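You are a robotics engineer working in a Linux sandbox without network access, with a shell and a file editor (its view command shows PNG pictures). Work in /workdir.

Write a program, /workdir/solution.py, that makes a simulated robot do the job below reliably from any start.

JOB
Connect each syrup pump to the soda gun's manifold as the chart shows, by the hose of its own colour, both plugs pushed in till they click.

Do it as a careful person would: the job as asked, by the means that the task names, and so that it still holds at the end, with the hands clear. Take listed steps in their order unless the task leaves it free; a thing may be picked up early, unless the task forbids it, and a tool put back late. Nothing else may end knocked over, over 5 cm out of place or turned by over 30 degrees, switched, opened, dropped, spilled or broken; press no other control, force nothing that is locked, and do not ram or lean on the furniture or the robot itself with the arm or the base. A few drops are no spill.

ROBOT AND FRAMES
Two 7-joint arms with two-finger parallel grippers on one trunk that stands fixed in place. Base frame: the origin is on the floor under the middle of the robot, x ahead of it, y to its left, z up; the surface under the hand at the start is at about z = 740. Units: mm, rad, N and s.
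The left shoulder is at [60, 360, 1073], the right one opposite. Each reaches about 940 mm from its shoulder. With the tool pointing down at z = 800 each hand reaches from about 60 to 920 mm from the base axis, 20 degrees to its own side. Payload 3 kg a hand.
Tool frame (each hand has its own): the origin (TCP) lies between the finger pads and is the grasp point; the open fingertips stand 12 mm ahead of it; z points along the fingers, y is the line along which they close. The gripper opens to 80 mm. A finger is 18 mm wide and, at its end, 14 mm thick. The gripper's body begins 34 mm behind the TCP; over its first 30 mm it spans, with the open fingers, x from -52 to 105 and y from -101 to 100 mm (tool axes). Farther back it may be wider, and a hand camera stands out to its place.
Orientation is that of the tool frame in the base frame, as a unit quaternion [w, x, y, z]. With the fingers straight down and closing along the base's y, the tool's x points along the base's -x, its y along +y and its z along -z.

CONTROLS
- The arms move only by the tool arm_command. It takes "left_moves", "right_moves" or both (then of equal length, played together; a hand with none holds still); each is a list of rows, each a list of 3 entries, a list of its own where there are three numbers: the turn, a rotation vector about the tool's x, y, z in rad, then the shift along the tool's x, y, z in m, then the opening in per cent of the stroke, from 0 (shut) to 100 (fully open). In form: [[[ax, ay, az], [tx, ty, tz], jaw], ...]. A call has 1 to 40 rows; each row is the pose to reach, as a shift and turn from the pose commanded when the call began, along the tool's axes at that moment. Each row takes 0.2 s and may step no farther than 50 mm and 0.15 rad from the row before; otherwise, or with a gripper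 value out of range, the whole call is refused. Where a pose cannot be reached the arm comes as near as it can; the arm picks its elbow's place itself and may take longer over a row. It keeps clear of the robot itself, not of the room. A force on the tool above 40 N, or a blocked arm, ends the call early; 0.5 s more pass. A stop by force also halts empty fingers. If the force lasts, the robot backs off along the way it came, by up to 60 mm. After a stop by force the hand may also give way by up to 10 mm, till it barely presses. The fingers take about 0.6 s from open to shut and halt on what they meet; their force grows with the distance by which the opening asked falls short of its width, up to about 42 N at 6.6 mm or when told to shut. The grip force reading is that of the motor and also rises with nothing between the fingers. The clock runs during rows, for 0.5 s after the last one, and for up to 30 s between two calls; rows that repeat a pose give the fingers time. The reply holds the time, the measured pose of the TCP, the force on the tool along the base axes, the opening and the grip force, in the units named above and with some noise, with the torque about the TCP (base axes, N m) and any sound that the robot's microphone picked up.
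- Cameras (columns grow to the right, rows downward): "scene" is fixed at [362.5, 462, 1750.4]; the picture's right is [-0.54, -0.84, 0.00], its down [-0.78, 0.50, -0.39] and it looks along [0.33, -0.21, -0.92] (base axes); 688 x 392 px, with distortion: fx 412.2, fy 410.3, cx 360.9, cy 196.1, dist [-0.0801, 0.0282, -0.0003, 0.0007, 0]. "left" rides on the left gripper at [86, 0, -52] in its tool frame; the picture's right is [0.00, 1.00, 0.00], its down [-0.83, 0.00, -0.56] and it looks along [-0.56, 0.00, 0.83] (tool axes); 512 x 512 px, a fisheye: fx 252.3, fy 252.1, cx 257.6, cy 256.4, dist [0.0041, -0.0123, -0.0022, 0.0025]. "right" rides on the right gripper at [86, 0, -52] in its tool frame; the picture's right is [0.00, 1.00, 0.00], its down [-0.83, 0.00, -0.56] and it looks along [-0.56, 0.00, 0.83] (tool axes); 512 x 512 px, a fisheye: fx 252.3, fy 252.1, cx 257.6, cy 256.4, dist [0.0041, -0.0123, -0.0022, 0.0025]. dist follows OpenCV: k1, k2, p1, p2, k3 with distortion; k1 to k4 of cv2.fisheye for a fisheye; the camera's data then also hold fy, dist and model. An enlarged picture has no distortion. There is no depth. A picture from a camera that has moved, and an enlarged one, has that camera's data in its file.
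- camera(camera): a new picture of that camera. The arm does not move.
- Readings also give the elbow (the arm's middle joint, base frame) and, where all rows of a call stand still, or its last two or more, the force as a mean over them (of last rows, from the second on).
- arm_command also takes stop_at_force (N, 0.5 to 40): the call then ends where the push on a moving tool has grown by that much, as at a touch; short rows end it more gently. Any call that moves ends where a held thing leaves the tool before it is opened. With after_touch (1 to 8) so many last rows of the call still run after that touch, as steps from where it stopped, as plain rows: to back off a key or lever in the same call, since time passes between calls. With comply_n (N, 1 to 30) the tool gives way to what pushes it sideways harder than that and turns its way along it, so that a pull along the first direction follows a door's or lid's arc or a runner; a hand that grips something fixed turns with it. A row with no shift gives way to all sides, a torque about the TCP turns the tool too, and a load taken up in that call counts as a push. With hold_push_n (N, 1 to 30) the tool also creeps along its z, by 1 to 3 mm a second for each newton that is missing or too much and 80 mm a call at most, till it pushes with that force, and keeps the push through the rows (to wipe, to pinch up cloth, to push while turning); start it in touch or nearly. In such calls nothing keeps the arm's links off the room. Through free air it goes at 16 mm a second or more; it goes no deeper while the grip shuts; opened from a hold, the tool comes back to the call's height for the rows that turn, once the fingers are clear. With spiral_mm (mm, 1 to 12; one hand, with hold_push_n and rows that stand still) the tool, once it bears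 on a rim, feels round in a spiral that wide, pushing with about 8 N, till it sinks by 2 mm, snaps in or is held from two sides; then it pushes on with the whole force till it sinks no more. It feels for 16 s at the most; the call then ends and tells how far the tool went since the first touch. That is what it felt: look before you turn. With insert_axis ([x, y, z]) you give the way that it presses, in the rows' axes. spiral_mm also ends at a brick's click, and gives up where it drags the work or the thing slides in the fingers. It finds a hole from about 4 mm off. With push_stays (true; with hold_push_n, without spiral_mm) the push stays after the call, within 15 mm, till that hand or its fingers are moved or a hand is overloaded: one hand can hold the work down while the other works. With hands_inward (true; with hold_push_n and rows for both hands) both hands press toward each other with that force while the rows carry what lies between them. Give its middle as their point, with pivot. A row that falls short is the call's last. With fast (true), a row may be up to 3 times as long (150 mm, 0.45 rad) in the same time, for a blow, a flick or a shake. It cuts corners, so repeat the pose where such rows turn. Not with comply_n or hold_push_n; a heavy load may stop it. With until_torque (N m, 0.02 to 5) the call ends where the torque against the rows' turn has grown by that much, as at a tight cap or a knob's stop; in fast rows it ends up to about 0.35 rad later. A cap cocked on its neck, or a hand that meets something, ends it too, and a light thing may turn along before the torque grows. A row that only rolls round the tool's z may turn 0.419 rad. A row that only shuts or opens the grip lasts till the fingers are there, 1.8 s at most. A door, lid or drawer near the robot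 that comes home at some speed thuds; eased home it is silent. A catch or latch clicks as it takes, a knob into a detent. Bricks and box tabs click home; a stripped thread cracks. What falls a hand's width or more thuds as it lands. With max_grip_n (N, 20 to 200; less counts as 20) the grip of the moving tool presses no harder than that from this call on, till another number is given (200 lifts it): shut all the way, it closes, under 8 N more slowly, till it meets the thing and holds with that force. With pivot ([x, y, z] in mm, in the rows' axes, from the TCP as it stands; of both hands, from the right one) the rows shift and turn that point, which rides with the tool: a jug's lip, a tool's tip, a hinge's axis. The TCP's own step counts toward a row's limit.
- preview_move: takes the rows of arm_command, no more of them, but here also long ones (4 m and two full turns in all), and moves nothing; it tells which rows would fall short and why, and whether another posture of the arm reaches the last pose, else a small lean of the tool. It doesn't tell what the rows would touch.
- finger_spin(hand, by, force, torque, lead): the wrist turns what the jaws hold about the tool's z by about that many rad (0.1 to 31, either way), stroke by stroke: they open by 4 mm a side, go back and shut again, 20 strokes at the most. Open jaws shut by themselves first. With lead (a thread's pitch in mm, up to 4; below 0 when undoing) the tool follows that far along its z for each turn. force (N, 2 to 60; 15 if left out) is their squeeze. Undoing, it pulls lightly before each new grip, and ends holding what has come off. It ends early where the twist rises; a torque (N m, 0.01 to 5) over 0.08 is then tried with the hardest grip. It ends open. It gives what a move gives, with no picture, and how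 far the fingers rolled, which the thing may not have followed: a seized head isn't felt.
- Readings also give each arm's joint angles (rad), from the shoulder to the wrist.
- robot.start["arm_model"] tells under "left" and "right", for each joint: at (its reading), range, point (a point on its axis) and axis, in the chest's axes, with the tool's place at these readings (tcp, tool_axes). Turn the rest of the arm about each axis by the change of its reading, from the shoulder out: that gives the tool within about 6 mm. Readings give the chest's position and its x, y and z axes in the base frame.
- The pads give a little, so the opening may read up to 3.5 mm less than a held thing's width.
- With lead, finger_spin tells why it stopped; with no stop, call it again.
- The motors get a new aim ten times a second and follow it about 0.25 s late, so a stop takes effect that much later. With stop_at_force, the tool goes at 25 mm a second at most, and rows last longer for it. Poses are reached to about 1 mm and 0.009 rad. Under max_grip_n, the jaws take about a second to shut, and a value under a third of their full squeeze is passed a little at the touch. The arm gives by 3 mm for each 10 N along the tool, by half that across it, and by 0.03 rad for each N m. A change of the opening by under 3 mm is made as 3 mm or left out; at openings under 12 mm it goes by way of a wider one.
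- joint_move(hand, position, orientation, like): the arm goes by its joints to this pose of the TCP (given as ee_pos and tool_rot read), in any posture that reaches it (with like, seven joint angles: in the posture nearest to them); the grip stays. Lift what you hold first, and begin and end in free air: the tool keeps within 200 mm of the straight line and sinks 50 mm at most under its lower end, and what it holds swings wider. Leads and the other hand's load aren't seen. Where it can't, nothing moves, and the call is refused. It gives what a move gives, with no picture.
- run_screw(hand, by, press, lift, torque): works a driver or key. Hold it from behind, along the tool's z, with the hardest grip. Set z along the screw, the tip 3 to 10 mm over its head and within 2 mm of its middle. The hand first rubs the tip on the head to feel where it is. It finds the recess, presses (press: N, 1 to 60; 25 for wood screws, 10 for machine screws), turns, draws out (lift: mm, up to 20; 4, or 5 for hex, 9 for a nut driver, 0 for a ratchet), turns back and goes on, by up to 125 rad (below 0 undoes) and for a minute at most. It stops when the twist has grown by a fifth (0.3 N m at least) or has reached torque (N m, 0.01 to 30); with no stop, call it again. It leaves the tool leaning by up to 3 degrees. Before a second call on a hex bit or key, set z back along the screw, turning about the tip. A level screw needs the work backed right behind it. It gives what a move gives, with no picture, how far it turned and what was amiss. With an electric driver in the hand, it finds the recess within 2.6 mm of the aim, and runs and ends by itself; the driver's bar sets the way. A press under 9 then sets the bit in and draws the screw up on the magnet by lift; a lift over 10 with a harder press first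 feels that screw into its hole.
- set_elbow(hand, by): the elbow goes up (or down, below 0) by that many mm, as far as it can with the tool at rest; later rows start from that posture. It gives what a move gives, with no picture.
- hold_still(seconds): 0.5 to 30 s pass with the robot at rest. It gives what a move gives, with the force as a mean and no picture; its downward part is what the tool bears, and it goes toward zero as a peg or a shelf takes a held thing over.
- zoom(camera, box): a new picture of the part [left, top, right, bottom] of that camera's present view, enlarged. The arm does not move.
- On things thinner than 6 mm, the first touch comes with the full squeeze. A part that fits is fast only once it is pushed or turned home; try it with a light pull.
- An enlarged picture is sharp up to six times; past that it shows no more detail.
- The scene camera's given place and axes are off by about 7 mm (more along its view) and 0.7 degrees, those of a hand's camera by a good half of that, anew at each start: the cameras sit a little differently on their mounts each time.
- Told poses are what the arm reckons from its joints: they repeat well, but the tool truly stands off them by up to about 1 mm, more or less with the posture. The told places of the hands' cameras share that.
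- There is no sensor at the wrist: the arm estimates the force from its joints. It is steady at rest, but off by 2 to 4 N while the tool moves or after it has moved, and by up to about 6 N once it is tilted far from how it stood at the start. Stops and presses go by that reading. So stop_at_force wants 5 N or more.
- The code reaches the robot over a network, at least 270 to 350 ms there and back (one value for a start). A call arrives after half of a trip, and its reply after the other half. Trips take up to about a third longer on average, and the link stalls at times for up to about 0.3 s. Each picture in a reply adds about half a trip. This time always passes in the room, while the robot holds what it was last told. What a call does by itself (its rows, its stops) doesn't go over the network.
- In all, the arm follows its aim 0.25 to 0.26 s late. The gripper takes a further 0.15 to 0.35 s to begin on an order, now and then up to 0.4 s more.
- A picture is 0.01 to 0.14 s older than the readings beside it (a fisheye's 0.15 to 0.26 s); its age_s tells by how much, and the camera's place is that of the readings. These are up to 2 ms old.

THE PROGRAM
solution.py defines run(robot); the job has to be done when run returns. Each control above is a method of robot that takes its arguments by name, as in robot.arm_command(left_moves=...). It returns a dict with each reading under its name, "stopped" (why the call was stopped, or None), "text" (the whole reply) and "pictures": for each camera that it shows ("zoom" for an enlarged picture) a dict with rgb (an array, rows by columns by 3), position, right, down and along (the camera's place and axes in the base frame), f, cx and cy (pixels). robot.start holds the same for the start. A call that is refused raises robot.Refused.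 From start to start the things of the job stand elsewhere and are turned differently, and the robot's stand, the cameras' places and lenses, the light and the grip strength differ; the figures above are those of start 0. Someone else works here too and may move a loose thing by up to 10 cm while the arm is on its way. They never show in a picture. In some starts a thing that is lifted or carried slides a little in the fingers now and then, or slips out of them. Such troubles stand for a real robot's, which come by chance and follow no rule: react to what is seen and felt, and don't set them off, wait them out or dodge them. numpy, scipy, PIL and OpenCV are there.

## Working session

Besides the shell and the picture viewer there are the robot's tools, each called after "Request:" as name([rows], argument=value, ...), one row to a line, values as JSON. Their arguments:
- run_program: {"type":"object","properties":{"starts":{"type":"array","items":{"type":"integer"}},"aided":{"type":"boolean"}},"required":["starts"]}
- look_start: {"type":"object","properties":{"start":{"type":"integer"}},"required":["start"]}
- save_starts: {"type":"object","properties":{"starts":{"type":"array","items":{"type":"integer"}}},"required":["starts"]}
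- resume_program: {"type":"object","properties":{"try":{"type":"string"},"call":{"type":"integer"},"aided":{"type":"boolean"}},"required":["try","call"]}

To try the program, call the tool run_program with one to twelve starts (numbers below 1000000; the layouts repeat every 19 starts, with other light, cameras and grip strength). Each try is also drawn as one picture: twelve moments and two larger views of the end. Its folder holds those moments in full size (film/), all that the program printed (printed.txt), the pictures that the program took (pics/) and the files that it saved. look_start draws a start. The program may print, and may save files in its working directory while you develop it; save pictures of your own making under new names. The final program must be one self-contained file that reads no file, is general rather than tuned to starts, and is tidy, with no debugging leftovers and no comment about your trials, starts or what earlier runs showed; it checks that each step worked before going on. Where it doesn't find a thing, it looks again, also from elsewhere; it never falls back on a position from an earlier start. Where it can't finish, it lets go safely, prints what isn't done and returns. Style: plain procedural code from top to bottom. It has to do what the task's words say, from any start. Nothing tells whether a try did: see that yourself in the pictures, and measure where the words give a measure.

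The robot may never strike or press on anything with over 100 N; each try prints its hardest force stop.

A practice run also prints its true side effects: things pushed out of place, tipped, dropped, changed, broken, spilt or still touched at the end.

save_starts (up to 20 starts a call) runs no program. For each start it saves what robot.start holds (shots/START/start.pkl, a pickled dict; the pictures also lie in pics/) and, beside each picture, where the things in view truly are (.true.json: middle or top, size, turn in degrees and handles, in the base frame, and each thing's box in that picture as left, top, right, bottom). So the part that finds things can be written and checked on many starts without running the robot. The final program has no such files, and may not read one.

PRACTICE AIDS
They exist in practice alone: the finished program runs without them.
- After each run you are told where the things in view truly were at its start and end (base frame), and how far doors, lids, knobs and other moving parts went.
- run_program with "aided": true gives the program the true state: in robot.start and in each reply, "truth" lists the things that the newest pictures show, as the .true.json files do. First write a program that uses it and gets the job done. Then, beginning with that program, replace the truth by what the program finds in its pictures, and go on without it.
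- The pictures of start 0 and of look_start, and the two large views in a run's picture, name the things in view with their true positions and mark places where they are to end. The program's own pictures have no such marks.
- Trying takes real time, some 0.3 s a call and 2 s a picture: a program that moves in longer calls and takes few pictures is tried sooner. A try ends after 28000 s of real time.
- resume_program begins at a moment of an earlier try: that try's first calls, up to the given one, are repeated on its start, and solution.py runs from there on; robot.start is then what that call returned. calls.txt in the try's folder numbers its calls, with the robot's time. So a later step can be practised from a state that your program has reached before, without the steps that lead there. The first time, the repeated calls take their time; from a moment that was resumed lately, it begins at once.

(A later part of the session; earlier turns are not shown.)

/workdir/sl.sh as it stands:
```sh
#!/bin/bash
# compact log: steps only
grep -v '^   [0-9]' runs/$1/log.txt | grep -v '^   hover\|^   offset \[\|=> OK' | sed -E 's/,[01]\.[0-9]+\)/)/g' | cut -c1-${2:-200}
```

View /workdir/start0/pics/000_scene.png

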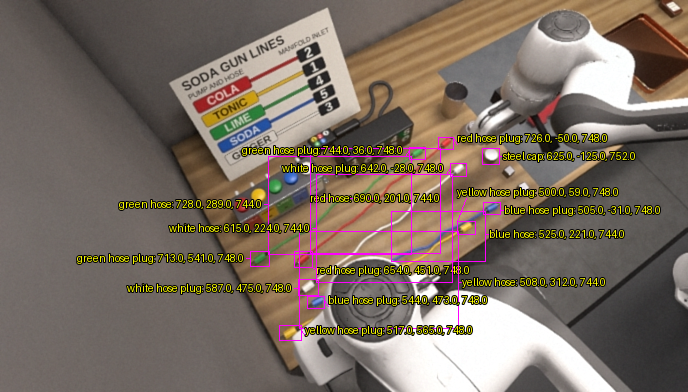

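```bash
cd /workdir && for r in 011_start6 011_start9 011_start10; do echo == $r; ./sl.sh $r 230 | head -52; done
```

```text
== 011_start6
ROWS [[679.7, 368.0, 789.9, 44.0], [679.8, 82.9, 790.2, 40.0]] mount [-2.86, 0.403, 6.153, 0.007, 0.012, 0.0]
COUNTER front 345.0 wall 559.0 wood [0.21, -0.25]
SCENE r0(142,444,90) r1(142,-58,-90) y0(271,432,86) y1(304,-70,-94) g0(36,436,93) g1(22,-65,-87) b0(228,418,87) b1(256,-82,-94) w0(185,503,89) w1(194,1,-91) {}
TABLE 740.3455072606381
CHART {('red', 0): 456.0, ('red', 1): 123.0, ('yellow', 0): 412.0, ('yellow', 1): 163.0, ('green', 0): 368.0, ('green', 1): 43.0, ('blue', 0): 324.0, ('blue', 1): 3.0, ('white', 0): 280.0, ('white', 1): 83.0}
SCENE r0(143,444,90) r1(142,-58,-90) y0(271,432,87) y1(303,-69,-94) g0(37,437,92) g1(21,-65,-88) b0(227,418,87) b1(256,-82,-94) w0(185,503,89) w1(193,1,-91) {}
STEP 1 shift y0(271,432,87) [[0.0, 0.0, 0.0, 0.0], 'y0(290,432,92)']
SCENE r0(143,444,89) r1(142,-58,-90) y0(291,431,92) y1(303,-70,-93) g0(37,437,93) g1(22,-64,-89) b0(227,418,87) b1(256,-82,-95) w0(185,503,89) w1(194,1,-90) {}
STEP 2 shift b0(227,418,87) [[0.0, 0.0, 0.0, 0.0], 'b0(250,458,93)']
SCENE r0(143,444,90) r1(142,-58,-90) y0(291,431,91) y1(303,-71,-94) g0(37,437,93) g1(21,-65,-88) b0(250,457,93) b1(253,-44,-93) w0(185,503,89) w1(194,1,-90) {}
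STEP 3 shift w0(185,503,89) [[20.0, 0.0, 0.0, 0.0], 'w0(210,503,95)']
SCENE r0(143,444,90) r1(142,-58,-90) y0(291,431,92) y1(304,-70,-92) g0(37,436,93) g1(22,-64,-89) b0(250,457,93) b1(254,-43,-93) w0(210,504,95) w1(194,3,-91) {}
STEP 4 shift w1(194,3,-91) [[0.0, 0.0, 0.0, 0.0], 'w1(210,3,-95)']
SCENE r0(143,444,91) r1(142,-58,-90) y0(291,432,92) y1(304,-71,-94) g0(37,437,93) g1(22,-65,-88) b0(250,458,93) b1(254,-44,-92) w0(209,502,95) w1(210,-0,-96) {}
STEP 5 shift r0(143,444,91) [[0.0, 0.0, 0.0, 0.0], 'r0(170,464,97)']
SCENE r0(170,463,98) r1(141,-38,-88) y0(291,431,93) y1(303,-70,-94) g0(37,436,94) g1(21,-65,-88) b0(250,457,93) b1(253,-44,-93) w0(209,501,95) w1(210,0,-94) {}
STEP 6 shift r1(141,-38,-88) [[0.0, 0.0, 0.0, 0.0], 'r1(170,-38,-95)']
SCENE r0(169,462,96) r1(170,-38,-96) y0(291,431,92) y1(303,-70,-94) g0(37,437,93) g1(22,-65,-88) b0(250,457,93) b1(254,-43,-92) w0(209,501,95) w1(210,0,-94) {}
STEP 7 rake g0(37,437,93) [[670.2, 227.0, 756.2], [580.4, 227.0, 756.2]]
SCENE r0(169,462,97) r1(170,-39,-96) y0(291,431,92) y1(303,-71,-94) g0(46,422,65) g1(25,-50,-64) b0(250,457,93) b1(253,-44,-92) w0(209,501,94) w1(210,-0,-94) {}
STEP 8 rake g0(46,422,65) [[632.4, 379.0, 756.2], [547.8, 379.0, 756.2]]
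SCENE r0(169,462,97) r1(170,-38,-95) y0(291,431,93) y1(303,-70,-94) g0(143,434,93) g1(26,-50,-65) b0(250,457,93) b1(253,-43,-93) w0(209,501,95) w1(210,1,-95) {}
STEP 9 rake g1(26,-50,-65) [[637.0, 21.0, 756.2], [537.8, 21.0, 756.2]]
SCENE r0(169,462,96) r1(170,-39,-96) y0(291,432,93) y1(304,-70,-93) g0(145,442,95) g1(150,-58,-90) b0(250,458,93) b1(253,-44,-92) w0(209,502,95) w1(210,0,-95) {}
STEP 10 shift g0(145,442,95) [[20.0, 12.0, -7.0, 4.8], 'g0(134,502,92)']
SCENE r0(169,462,97) r1(170,-39,-95) y0(291,431,93) y1(304,-70,-93) g0(132,502,90) g1(145,1,-93) b0(250,458,93) b1(253,-44,-92) w0(209,502,95) w1(210,1,-95) {}
STEP 11 connect g0(132,502,90) []
   push True gap 0.9
SCENE r0(169,462,97) r1(170,-39,-90) y0(291,431,92) y1(303,-70,-94) g1(143,-25,-70) b0(250,458,93) b1(253,-43,-93) w0(209,502,95) w1(210,1,-94) {'r': 62, 'w': 11}
STEP 12 rake r1(170,-39,-90) [[529.0, 45.0, 756.2], [499.0, 45.0, 756.2]]
SCENE r0(169,461,96) r1(202,-37,-93) y0(291,431,92) y1(304,-70,-93) g1(183,-28,-83) b0(250,458,93) b1(254,-44,-92) w0(209,502,95) w1(212,0,-96) {'r': 60, 'w': 27}
STEP 13 rake r1(202,-37,-93) [[502.6, 35.0, 756.2], [472.6, 35.0, 756.2]]
SCENE r0(167,458,93) r1(235,-36,-97) y0(291,431,92) y1(304,-70,-94) g1(215,-26,-87) b0(250,457,93) b1(255,-44,-91) w0(209,501,95) w1(240,4,-97) {'r': 62, 'g': 24, 'w': 41}
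STEP 14 rake r1(235,-36,-97) [[473.2, 21.0, 756.2], [440.2, 21.0, 756.2]]
SCENE r0(165,451,90) r1(272,-34,-101) y0(291,431,92) y1(308,-70,-94) g1(251,-17,-100) b0(250,457,93) b1(291,-40,-99) w0(209,500,95) w1(272,10,-101) {'r': 18, 'y': 3, 'g': 18, 'w': 31}
STEP 15 rake r1(272,-34,-101) [[448.8, 31.0, 756.2], [411.8, 31.0, 756.2]]
SCENE r0(162,446,85) r1(313,-29,-114) g1(286,-2,-111) b0(250,458,93) b1(337,-31,-105) w0(208,500,95) w1(304,16,-114) {'r': 21, 'w': 18}
SCENE r0(162,446,84) r1(313,-29,-113) g1(285,-2,-110) b0(250,458,94) b1(337,-31,-105) w0(208,500,96) w1(304,16,-113) {'r': 38, 'w': 13}
SCENE r0(162,446,84) r1(313,-29,-113) g1(286,-3,-112) b0(250,458,93) b1(338,-31,-105) w0(209,501,95) w1(303,16,-113) {'r': 21, 'b': 17, 'w': 24}
STEP 16 rake r1(313,-29,-113) [[419.4, 29.0, 756.2], [385.0, 29.0, 756.2]]
SCENE r0(161,439,81) r1(244,140,-117) g1(316,10,-118) w0(208,499,95) w1(336,29,-105) {'r': 3, 'g': 2, 'w': 37}
SCENE r0(161,439,80) g1(316,9,-117) w0(208,499,95) w1(335,29,-105) {'g': 9, 'w': 35}
SCENE r0(161,439,80) g1(316,10,-119) w0(208,500,95) w1(336,29,-105) {'w': 41}
STEP 17 rake w1(336,29,-105) [[424.2, 95.0, 756.2], [385.0, 95.0, 756.2]]
SCENE r0(158,434,74) r1(268,154,-100) g1(326,24,-102) w0(207,499,93) {'r': 9}
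SCENE r0(158,435,74) r1(315,75,-111) g1(326,24,-102) w0(207,499,93) {'r': 26, 'g': 1}
SCENE r0(159,435,74) g1(326,24,-101) w0(208,500,93) {}
STEP 18 connect g1(326,24,-102) []
   offset None
  => FAILED
SCENE r0(158,434,74) r1(318,78,-94) g1(326,24,-107) w0(207,500,93) {'r': 23}
SCENE r0(158,435,74) r1(267,153,-101) g1(325,24,-103) w0(207,500,93) {'r': 7}
== 011_start9
ROWS [[629.9, 471.1, 790.2, 44.0], [630.1, 186.1, 790.2, 40.0]] mount [-0.535, -2.985, -1.204, 0.004, 0.004, 0.008]
COUNTER front 295.0 wall 662.0 wood [0.2, -0.29]
SCENE r0(157,482,78) r1(263,-8,-100) y0(280,587,89) y1(286,84,-91) g0(46,494,90) g1(138,4,-98) b0(225,591,88) b1(184,96,-73) w0(139,603,91) w1(14,125,-57) {'r': 21, 'g': 7}
TABLE 740.2455072606381
CHART {('red', 0): 559.0, ('red', 1): 226.0, ('yellow', 0): 515.0, ('yellow', 1): 266.0, ('green', 0): 471.0, ('green', 1): 146.0, ('blue', 0): 427.0, ('blue', 1): 106.0, ('white', 0): 383.0, ('white', 1): 186.0}
SCENE r0(157,483,79) r1(263,-8,-100) y0(280,587,90) y1(286,84,-91) g0(46,495,90) g1(138,4,-98) b0(225,592,89) b1(184,96,-73) w0(139,603,91) w1(13,125,-57) {'r': 23, 'g': 7}
STEP 1 shift y0(280,587,90) [[20.0, 0.0, 0.0, 0.0], 'y0(307,587,97)']
SCENE r0(157,482,78) r1(263,-8,-100) y0(308,588,96) y1(286,86,-91) g0(46,494,89) g1(138,4,-98) b0(225,591,88) b1(185,96,-73) w0(139,603,91) w1(14,124,-57) {'r': 24, 'g': 5}
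STEP 2 rake b0(225,591,88) [[419.0, 546.0, 756.1], [360.3, 546.0, 756.1]]
  => FAILED
SCENE r0(157,482,79) r1(263,-8,-100) y0(307,588,95) y1(286,86,-91) g0(47,494,89) g1(138,3,-98) b0(225,591,89) b1(185,95,-73) w0(139,603,91) w1(13,124,-57) {'r': 22, 'g': 9}
STEP 3 rake b0(225,591,89) [[419.0, 534.0, 756.1], [360.3, 534.0, 756.1]]
  => FAILED
SCENE r0(157,482,78) r1(263,-8,-100) y0(308,588,97) y1(287,86,-92) g0(46,494,89) g1(138,4,-97) b0(225,591,89) b1(185,96,-72) w0(140,603,91) w1(14,125,-59) {'r': 23, 'g': 5}
STEP 4 rake b0(225,591,89) [[417.0, 520.0, 756.1], [358.1, 520.0, 756.1]]
  => FAILED
SCENE r0(157,483,78) r1(263,-8,-100) y0(308,588,96) y1(287,86,-91) g0(46,495,90) g1(138,4,-98) b0(225,591,88) b1(185,96,-73) w0(139,603,91) w1(14,125,-58) {'r': 21, 'g': 8}
STEP 5 shift r0(157,483,78) [[0.0, 0.0, 0.0, 6.5], 'r0(264,523,103)']
SCENE r0(263,522,103) r1(250,26,-99) y0(308,588,96) y1(287,86,-91) g0(46,495,89) g1(138,4,-99) b0(225,592,89) b1(185,96,-74) w0(139,603,91) w1(14,125,-58) {'r': 22, 'g': 4, 'b': 29}
STEP 6 shift r0(263,522,103) [[0.0, 0.0, 0.0, 0.0], 'r0(284,522,109)']
SCENE r0(282,522,110) r1(248,30,-99) y0(311,587,95) y1(287,86,-91) g0(46,494,89) g1(138,3,-98) b0(225,591,90) b1(185,95,-73) w0(139,603,91) w1(14,124,-59) {'r': 17, 'g': 5, 'b': 22}
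STEP 7 shift b0(225,591,90) [[20.0, 0.0, 0.0, 0.0], 'b0(244,591,95)']
SCENE r0(282,524,109) r1(247,30,-98) y0(311,587,95) y1(286,86,-91) g0(47,495,90) g1(138,4,-98) b0(243,592,95) b1(186,96,-74) w0(139,603,92) w1(14,124,-58) {'r': 17, 'g': 7, 'b': 23}
STEP 8 shift b1(186,96,-74) [[0.0, 0.0, 0.0, 0.0], 'b1(210,96,-80)']
SCENE r0(281,524,108) r1(249,31,-97) y0(311,587,94) y1(286,86,-92) g0(46,494,90) g1(138,4,-99) b0(243,595,93) b1(209,96,-79) w0(139,603,91) w1(14,125,-58) {'r': 14, 'g': 5, 'b': 16}
STEP 9 shift w0(139,603,91) [[20.0, 0.0, 0.0, 0.0], 'w0(204,603,107)']
SCENE r0(281,524,108) r1(249,31,-97) y0(311,587,95) y1(286,86,-91) g0(46,495,88) g1(138,4,-98) b0(243,596,93) b1(209,97,-79) w0(200,603,108) w1(18,134,-65) {'r': 28, 'g': 10, 'b': 17}
STEP 10 shift g1(138,4,-98) [[0.0, 0.0, 0.0, 0.0], 'g1(170,4,-106)']
SCENE r0(281,524,108) r1(249,31,-97) y0(311,587,94) y1(286,86,-92) g0(45,486,85) g1(170,3,-106) b0(243,595,93) b1(209,96,-79) w0(199,602,108) w1(20,134,-61) {'r': 26, 'g': 9, 'b': 18}
STEP 11 rake g0(45,486,85) [[593.4, 440.0, 756.1], [482.2, 440.0, 756.1]]
SCENE r0(282,524,108) r1(249,31,-97) y0(311,587,95) y1(286,86,-91) g0(171,486,109) g1(169,5,-112) b0(243,596,92) b1(209,96,-79) w0(201,606,98) w1(25,142,-59) {'r': 22, 'g': 14, 'b': 16}
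STEP 12 rake w1(25,142,-59) [[593.2, 196.0, 756.1], [485.8, 196.0, 756.1]]
SCENE r0(281,524,108) r1(249,31,-97) y0(311,587,94) y1(287,86,-90) g0(165,497,99) g1(164,-2,-93) b0(242,595,93) b1(209,96,-79) w0(215,620,106) w1(145,125,-85) {'r': 20, 'g': 31, 'b': 16}
STEP 13 shift w1(145,125,-85) [[0.0, 0.0, 0.0, 6.5], 'w1(130,125,-81)']
SCENE r0(281,524,108) r1(249,30,-97) y0(311,587,95) y1(287,85,-91) g0(164,498,101) g1(164,-2,-93) b0(242,596,93) b1(209,96,-79) w0(214,619,104) w1(129,124,-81) {'r': 17, 'g': 28, 'b': 15}
STEP 14 shift w1(129,124,-81) [[0.0, 0.0, 0.0, 6.5], 'w1(146,124,-85)']
SCENE r0(281,524,108) r1(249,31,-97) y0(311,587,96) y1(287,85,-92) g0(164,498,100) g1(165,-2,-92) b0(243,595,93) b1(209,96,-79) w0(214,619,104) w1(145,123,-87) {'r': 21, 'g': 29, 'b': 15}
STEP 15 shift g1(165,-2,-92) [[0.0, 0.0, 0.0, 0.0], 'g1(185,-2,-97)']
SCENE r0(281,524,108) r1(249,31,-97) y0(310,587,94) y1(287,86,-91) g0(161,496,96) g1(184,-2,-97) b0(242,596,93) b1(209,96,-79) w0(213,619,104) w1(145,123,-86) {'r': 19, 'g': 31, 'b': 18}
STEP 16 shift g1(184,-2,-97) [[0.0, 0.0, 0.0, 0.0], 'g1(201,-2,-101)']
SCENE r0(281,524,108) r1(249,31,-97) y0(311,587,95) y1(287,86,-91) g0(160,494,95) g1(200,-3,-100) b0(243,596,93) b1(209,96,-79) w0(214,619,104) w1(145,123,-86) {'r': 19, 'g': 30, 'b': 16}
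STEP 17 shift b0(243,596,93) [[20.0, 0.0, -7.0, 6.8], 'b0(258,596,97)']
SCENE r0(282,526,108) r1(249,32,-98) y0(311,587,94) y1(287,86,-91) g0(160,494,95) g1(200,-3,-100) b0(257,596,98) b1(210,97,-80) w0(214,619,104) w1(145,123,-86) {'r': 27, 'g': 32, 'b': 21}
STEP 18 connect w0(214,619,104) []
   push True gap -1.2
SCENE r0(281,526,108) r1(249,32,-98) y0(310,587,95) y1(286,86,-91) g0(160,494,94) g1(200,-3,-100) b0(257,597,98) b1(210,97,-80) w1(123,3,-60) {'r': 21, 'g': 13, 'b': 22, 'w': 2}
STEP 19 connect w1(123,3,-60) []
   push True gap -2.0
SCENE r0(282,525,108) r1(249,32,-98) y0(311,587,94) y1(286,86,-91) g0(160,493,96) g1(200,-3,-100) b0(257,596,99) b1(210,97,-80) {'r': 28, 'b': 22}
STEP 20 connect g1(200,-3,-100) []
   push True gap 1.2
SCENE r0(281,525,108) r1(249,32,-98) y0(311,587,95) y1(286,86,-92) g0(141,530,73) b0(257,596,98) b1(210,98,-80) {'r': 27, 'b': 22}
== 011_start10
ROWS [[730.0, 369.4, 789.9, 43.9], [730.1, 84.6, 790.6, 39.9]] mount [2.478, -3.08, 0.613, 0.007, 0.006, -0.003]
COUNTER front 396.0 wall 560.0 wood [0.15, -0.22]
SCENE r0(137,402,98) r1(47,-93,-77) y0(276,483,91) y1(264,-19,-89) g0(71,505,89) g1(90,3,-92) b0(215,396,86) b1(252,-103,-95) w0(176,450,89) w1(182,-52,-91) {'r': 35, 'g': 3}
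TABLE 740.645507260638
CHART {('red', 0): 457.0, ('red', 1): 125.0, ('yellow', 0): 413.0, ('yellow', 1): 165.0, ('green', 0): 369.0, ('green', 1): 45.0, ('blue', 0): 325.0, ('blue', 1): 5.0, ('white', 0): 282.0, ('white', 1): 85.0}
SCENE r0(138,402,99) r1(48,-93,-78) y0(276,483,91) y1(263,-19,-90) g0(71,504,89) g1(90,3,-93) b0(215,396,86) b1(252,-103,-96) w0(176,450,90) w1(182,-52,-91) {'r': 42}
STEP 1 shift y1(263,-19,-90) [[0.0, 0.0, 0.0, 6.5], 'y1(306,-19,-101)']
SCENE r0(137,403,98) r1(48,-93,-77) y0(275,481,91) y1(305,-19,-99) g0(71,505,89) g1(90,3,-92) b0(215,397,86) b1(252,-103,-95) w0(176,451,90) w1(182,-52,-91) {'r': 32, 'g': 2}
STEP 2 shift b1(252,-103,-95) [[0.0, 0.0, 0.0, 0.0], 'b1(284,-103,-104)']
SCENE r0(137,402,99) r1(48,-93,-77) y0(275,480,91) y1(305,-19,-99) g0(71,504,89) g1(91,3,-92) b0(215,392,87) b1(282,-103,-104) w0(176,450,89) w1(182,-52,-91) {'r': 27, 'g': 7}
STEP 3 shift b0(215,392,87) [[0.0, 0.0, 0.0, 0.0], 'b0(310,392,111)']
SCENE r0(137,402,99) r1(48,-93,-77) y0(275,480,92) y1(305,-19,-99) g0(71,504,89) g1(90,4,-92) b0(309,395,109) b1(279,-97,-102) w0(176,450,90) w1(182,-52,-91) {'r': 30, 'y': 38, 'g': 7}
STEP 4 shift w1(182,-52,-91) [[0.0, 0.0, 0.0, 0.0], 'w1(244,-52,-107)']
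SCENE r0(137,402,98) r1(48,-93,-77) y0(276,481,91) y1(305,-19,-99) g0(71,505,90) g1(91,3,-92) b0(309,395,109) b1(281,-97,-100) w0(175,445,89) w1(243,-51,-107) {'r': 29, 'y': 38, 'g': 7}
STEP 5 shift w0(175,445,89) [[0.0, 0.0, 0.0, 0.0], 'w0(210,445,98)']
SCENE r0(137,402,98) r1(48,-93,-77) y0(275,480,91) y1(305,-19,-99) g0(71,505,89) g1(91,4,-92) b0(309,395,109) b1(281,-97,-100) w0(209,446,98) w1(241,-49,-104) {'r': 26, 'y': 37, 'g': 16}
STEP 6 rake g1(91,4,-92) [[663.0, 47.0, 756.5], [555.0, 47.0, 756.5]]
SCENE r0(134,402,81) r1(129,-85,-64) y0(275,480,91) y1(305,-19,-100) g0(68,494,83) g1(199,11,-108) b0(309,395,109) b1(281,-97,-99) w0(209,446,98) w1(241,-49,-104) {'r': 14, 'y': 38, 'g': 8}
STEP 7 shift w0(209,446,98) [[0.0, 0.0, 0.0, 0.0], 'w0(244,446,107)']
SCENE r0(134,402,80) r1(129,-85,-64) y0(275,480,91) y1(305,-19,-100) g0(68,494,82) g1(198,12,-109) b0(309,395,109) b1(281,-97,-99) w0(243,448,107) w1(238,-46,-102) {'r': 14, 'y': 38, 'g': 11}
STEP 8 shift r0(134,402,80) [[0.0, 0.0, 0.0, 0.0], 'r0(204,402,99)']
SCENE r0(202,404,95) r1(135,-90,-68) y0(276,480,90) y1(305,-19,-99) g0(68,494,83) g1(199,12,-111) b0(309,395,109) b1(281,-97,-99) w0(247,447,105) w1(238,-46,-102) {'r': 11, 'y': 34, 'g': 4, 'w': 22}
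STEP 9 shift r1(135,-90,-68) [[0.0, 0.0, 0.0, 0.0], 'r1(164,-90,-76)']
SCENE r0(202,408,96) r1(163,-91,-78) y0(276,480,90) y1(305,-19,-99) g0(68,494,83) g1(210,16,-116) b0(309,395,109) b1(281,-97,-100) w0(247,448,106) w1(238,-46,-103) {'r': 9, 'y': 38, 'g': 13}
STEP 10 rake g0(68,494,83) [[673.0, 451.0, 756.5], [611.6, 451.0, 756.5]]
SCENE r0(202,408,96) r1(164,-91,-78) y0(276,480,90) y1(305,-19,-100) g0(131,497,95) g1(210,16,-117) b0(309,395,109) b1(281,-97,-100) w0(247,448,105) w1(238,-46,-102) {'r': 11, 'y': 38, 'g': 9}
STEP 11 shift g1(210,16,-117) [[0.0, 0.0, 0.0, 6.5], 'g1(154,16,-103)']
SCENE r0(202,408,96) r1(164,-91,-78) y0(276,480,91) y1(305,-19,-98) g0(130,512,96) g1(152,16,-101) b0(309,395,109) b1(281,-97,-99) w0(247,448,106) w1(236,-47,-102) {'y': 39}
STEP 12 connect g1(152,16,-101) []
   push True gap 0.1
SCENE r0(202,409,96) r1(164,-91,-78) y0(275,481,92) y1(305,-19,-99) g0(146,442,77) b0(309,395,109) b1(281,-97,-100) w0(247,448,106) w1(236,-46,-102) {'y': 37}
STEP 13 connect g0(146,442,77) []
   push True gap 2.5
SCENE r0(202,408,95) r1(164,-91,-78) y0(276,481,90) y1(305,-19,-98) b0(309,395,109) b1(281,-97,-99) w0(247,448,106) w1(236,-47,-102) {'y': 34}
STEP 14 connect r0(202,408,95) []
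   push True gap 1.8
SCENE r1(186,63,-83) y0(276,480,91) y1(305,-19,-100) b0(309,395,109) b1(281,-97,-100) w0(247,448,105) w1(237,-46,-102) {'y': 32}
STEP 15 shift r1(186,63,-83) [[0.0, 0.0, 0.0, 6.5], 'r1(168,63,-79)']
SCENE r1(167,63,-80) y0(275,480,91) y1(305,-19,-99) b0(309,394,109) b1(281,-97,-99) w0(247,448,105) w1(236,-46,-102) {'y': 38}
STEP 16 connect r1(167,63,-80) []
   push True gap 0.2
SCENE y0(275,480,91) y1(305,-19,-98) b0(309,395,109) b1(281,-97,-99) w0(247,448,106) w1(236,-46,-102) {'y': 35}
STEP 17 shift w0(247,448,106) [[0.0, 0.0, 0.0, 6.5], 'w0(232,448,102)']
SCENE y0(271,482,89) y1(305,-18,-98) b0(308,396,109) b1(281,-97,-100) w0(231,448,103) w1(236,-48,-100) {'y': 34}
STEP 18 connect w0(231,448,103) []
   push True gap 3.0
SCENE y0(271,481,90) y1(305,-18,-99) b0(307,396,109) b1(281,-97,-100) w1(231,-98,-87) {'y': 36}
STEP 19 connect w1(231,-98,-87) []
   push False gap -1.5
   push True gap 5.0
SCENE y0(271,482,89) y1(305,-19,-99) b0(308,396,108) b1(281,-97,-100) {'y': 36}
STEP 20 connect b0(308,396,108) []
```

```bash
cd /workdir && cat t3.py mont.py; ls v shots | head -60
```

```text
import pickle,sys,cv2,numpy as np
from mont import mont
from geo import *
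OFF={0:(0,0),1:(0,0),2:(-50,-50),3:(0,-50),4:(-100,0),5:(0,0),6:(-100,-50),7:(-50,50),8:(-100,-50),9:(-150,50),10:(-50,-50),11:(-100,0),12:(0,0),13:(0,-50),14:(-100,0),15:(-50,-50),16:(-100,50),17:(-50,0),18:(-50,-50)}
import os
if __name__!="__main__": range=lambda n:[]
ims=[];lab=[]
for s in range(19):
    o=np.array(OFF[s]+(0,))
    org=o+[800,620,745]
    f=f'runs/007_start{s}/out.pkl'
    if os.path.exists(f):
        out=pickle.load(open(f,'rb'))
        L=out[1][2]['pictures']['left'];R=out[2][2]['pictures']['right']
    else:
        st=pickle.load(open(f'shots/{s}/start.pkl','rb'))['pictures']; L=st['left'];R=st['right']
    for p in (L,R):
        for k in ('position','right','down','along'): p[k]=np.array(p[k],float)
    a=ortho(L,org,[0,-1,0],[-1,0,0],520,250,1.5); b=ortho(R,org,[0,-1,0],[-1,0,0],520,250,1.5)
    a[:,235:]=b[:,235:]
    ims.append(a[:,:,::-1].copy()); lab.append(s)
if ims: mont(ims,4,'v/a.png',lab)
import sys, cv2, numpy as np
def mont(ims, cols, out, labels=None):
    h=max(i.shape[0] for i in ims); w=max(i.shape[1] for i in ims)
    rows=(len(ims)+cols-1)//cols
    M=np.zeros((rows*h,cols*w,3),np.uint8)
    for k,i in enumerate(ims):
        if i.ndim==2: i=np.dstack([i]*3)
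        M[k//cols*h:k//cols*h+i.shape[0],k%cols*w:k%cols*w+i.shape[1]]=i
        if labels: cv2.putText(M,str(labels[k]),(k%cols*w+3,k//cols*h+16),0,0.55,(0,255,255),1)
    cv2.imwrite(out,M)
if __name__=='__main__':
    out=sys.argv[1]; cols=int(sys.argv[2]); fs=sys.argv[3:]
    mont([cv2.imread(f) for f in fs],cols,out,[f[-24:] for f in fs])
shots:
0
1
10
11
12
13
14
15
16
17
18
2
3
4
5
6
7
8
9

v:
a.png
b.png
d4a.png
d4b.png
```

```bash
cd /workdir && python3 t3.py && ./sl.sh 011_start9 230 | sed -n 52,90p; echo; ./sl.sh 011_start10 230 | sed -n 52,80p
```

```text
SCENE r0(281,525,108) r1(249,32,-98) y0(311,587,95) y1(286,86,-92) g0(141,530,73) b0(257,596,98) b1(210,98,-80) {'r': 27, 'b': 22}
STEP 21 connect g0(141,530,73) []
   push True gap -0.0
SCENE r0(281,525,108) r1(249,32,-98) y0(310,587,95) y1(286,85,-91) b0(257,596,98) b1(210,97,-80) {'r': 22, 'b': 40}
STEP 22 connect y0(310,587,95) []
   push True gap -1.1
SCENE r0(281,526,107) r1(249,32,-97) y1(304,165,-101) b0(257,596,98) b1(210,97,-80) {'r': 30, 'b': 28}
STEP 23 connect y1(304,165,-101) []
   push True gap -0.5
SCENE r0(281,526,107) r1(249,32,-98) b0(257,596,98) b1(210,97,-80) {'r': 21, 'b': 20}
STEP 24 connect b0(257,596,98) []
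   push True gap -0.5
SCENE r0(279,531,110) r1(247,42,-99) b1(227,46,-90) {'r': 13, 'b': 10}
STEP 25 rake r1(247,42,-99) [[410.4, 98.0, 756.1], [377.4, 98.0, 756.1]]
SCENE r0(275,528,110) r1(293,50,-114) b1(272,49,-101) {'r': 15, 'b': 4}
STEP 26 rake r1(293,50,-114) [[379.6, 100.0, 756.1], [342.6, 100.0, 756.1]]
SCENE r0(273,533,109) r1(338,69,-104) b1(317,65,-115) {'r': 14, 'b': 3}
STEP 27 rake r1(338,69,-104) [[368.6, 140.0, 756.1], [335.0, 140.0, 756.1]]
SCENE r0(270,542,107) r1(336,115,-105) b1(338,78,-105) {'r': 33, 'b': 4}
STEP 28 shift b1(338,78,-105) [[0.0, 0.0, 7.0, 0.0], 'b1(304,78,-98)']
SCENE r0(265,553,100) r1(335,116,-104) b1(303,80,-99) {'r': 15, 'b': 10}
STEP 29 connect b1(303,80,-99) []
   push True gap -0.2
SCENE r0(218,484,113) r1(332,114,-145) {}
STEP 30 connect r0(218,484,113) []
   push True gap -3.3
SCENE  {}
SCENE  {}
SCENE  {}
SCENE  {}
SCENE  {}
SCENE  {}
SCENE  {}
SCENE  {}
SCENE  {}
SCENE  {}
SCENE  {}
SCENE  {}
SCENE  {}

STEP 20 connect b0(308,396,108) []
   push True gap 2.1
SCENE y0(271,482,90) y1(305,-18,-102) b1(288,-32,-104) {}
STEP 21 rake y1(305,-18,-102) [[456.6, 125.0, 756.5], [436.0, 125.0, 756.5]]
SCENE y0(271,482,89) y1(306,-18,-97) b1(288,-32,-107) {}
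STEP 22 rake y1(306,-18,-97) [[459.2, 177.0, 756.5], [436.0, 177.0, 756.5]]
SCENE y0(271,482,88) y1(306,-18,-93) b1(288,-32,-107) {}
STEP 23 rake y1(306,-18,-93) [[457.0, 213.0, 756.5], [436.0, 213.0, 756.5]]
SCENE y0(271,481,83) y1(307,-18,-90) b1(288,-32,-106) {}
STEP 24 rake y1(307,-18,-90) [[459.4, 361.0, 756.5], [436.0, 361.0, 756.5]]
SCENE y0(273,479,71) y1(307,-18,-91) b1(288,-32,-106) {}
STEP 25 rake y1(307,-18,-91) [[456.6, 433.0, 756.5], [436.0, 433.0, 756.5]]
SCENE y0(299,482,87) y1(306,-18,-91) b1(288,-32,-107) {}
STEP 26 rake b1(288,-32,-107) [[465.4, 9.0, 756.5], [436.0, 9.0, 756.5]]
SCENE y0(299,483,86) y1(333,-17,-102) b1(314,-24,-110) {}
STEP 27 rake b1(314,-24,-110) [[459.6, 47.0, 756.5], [436.0, 47.0, 756.5]]
SCENE y0(299,482,86) y1(318,61,-96) b1(316,-18,-106) {}
SCENE y0(299,482,86) y1(321,72,-89) b1(316,-18,-105) {}
SCENE y0(299,483,85) y1(326,24,-90) b1(316,-18,-107) {}
STEP 28 connect b1(316,-18,-105) []
   offset None
  => FAILED
SCENE y0(299,482,86) y1(316,116,-94) b1(316,-18,-105) {}
SCENE y0(300,483,85) y1(326,25,-91) b1(316,-18,-106) {}
SCENE y0(299,483,86) y1(318,66,-93) b1(316,-18,-106) {}
STEP 29 shift b1(316,-18,-105) [[0.0, 0.0, 0.0, 0.0], 'b1(300,-18,-101)']
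   offset None
  => FAILED
SCENE y0(299,483,87) y1(326,29,-91) b1(316,-17,-107) {}
```

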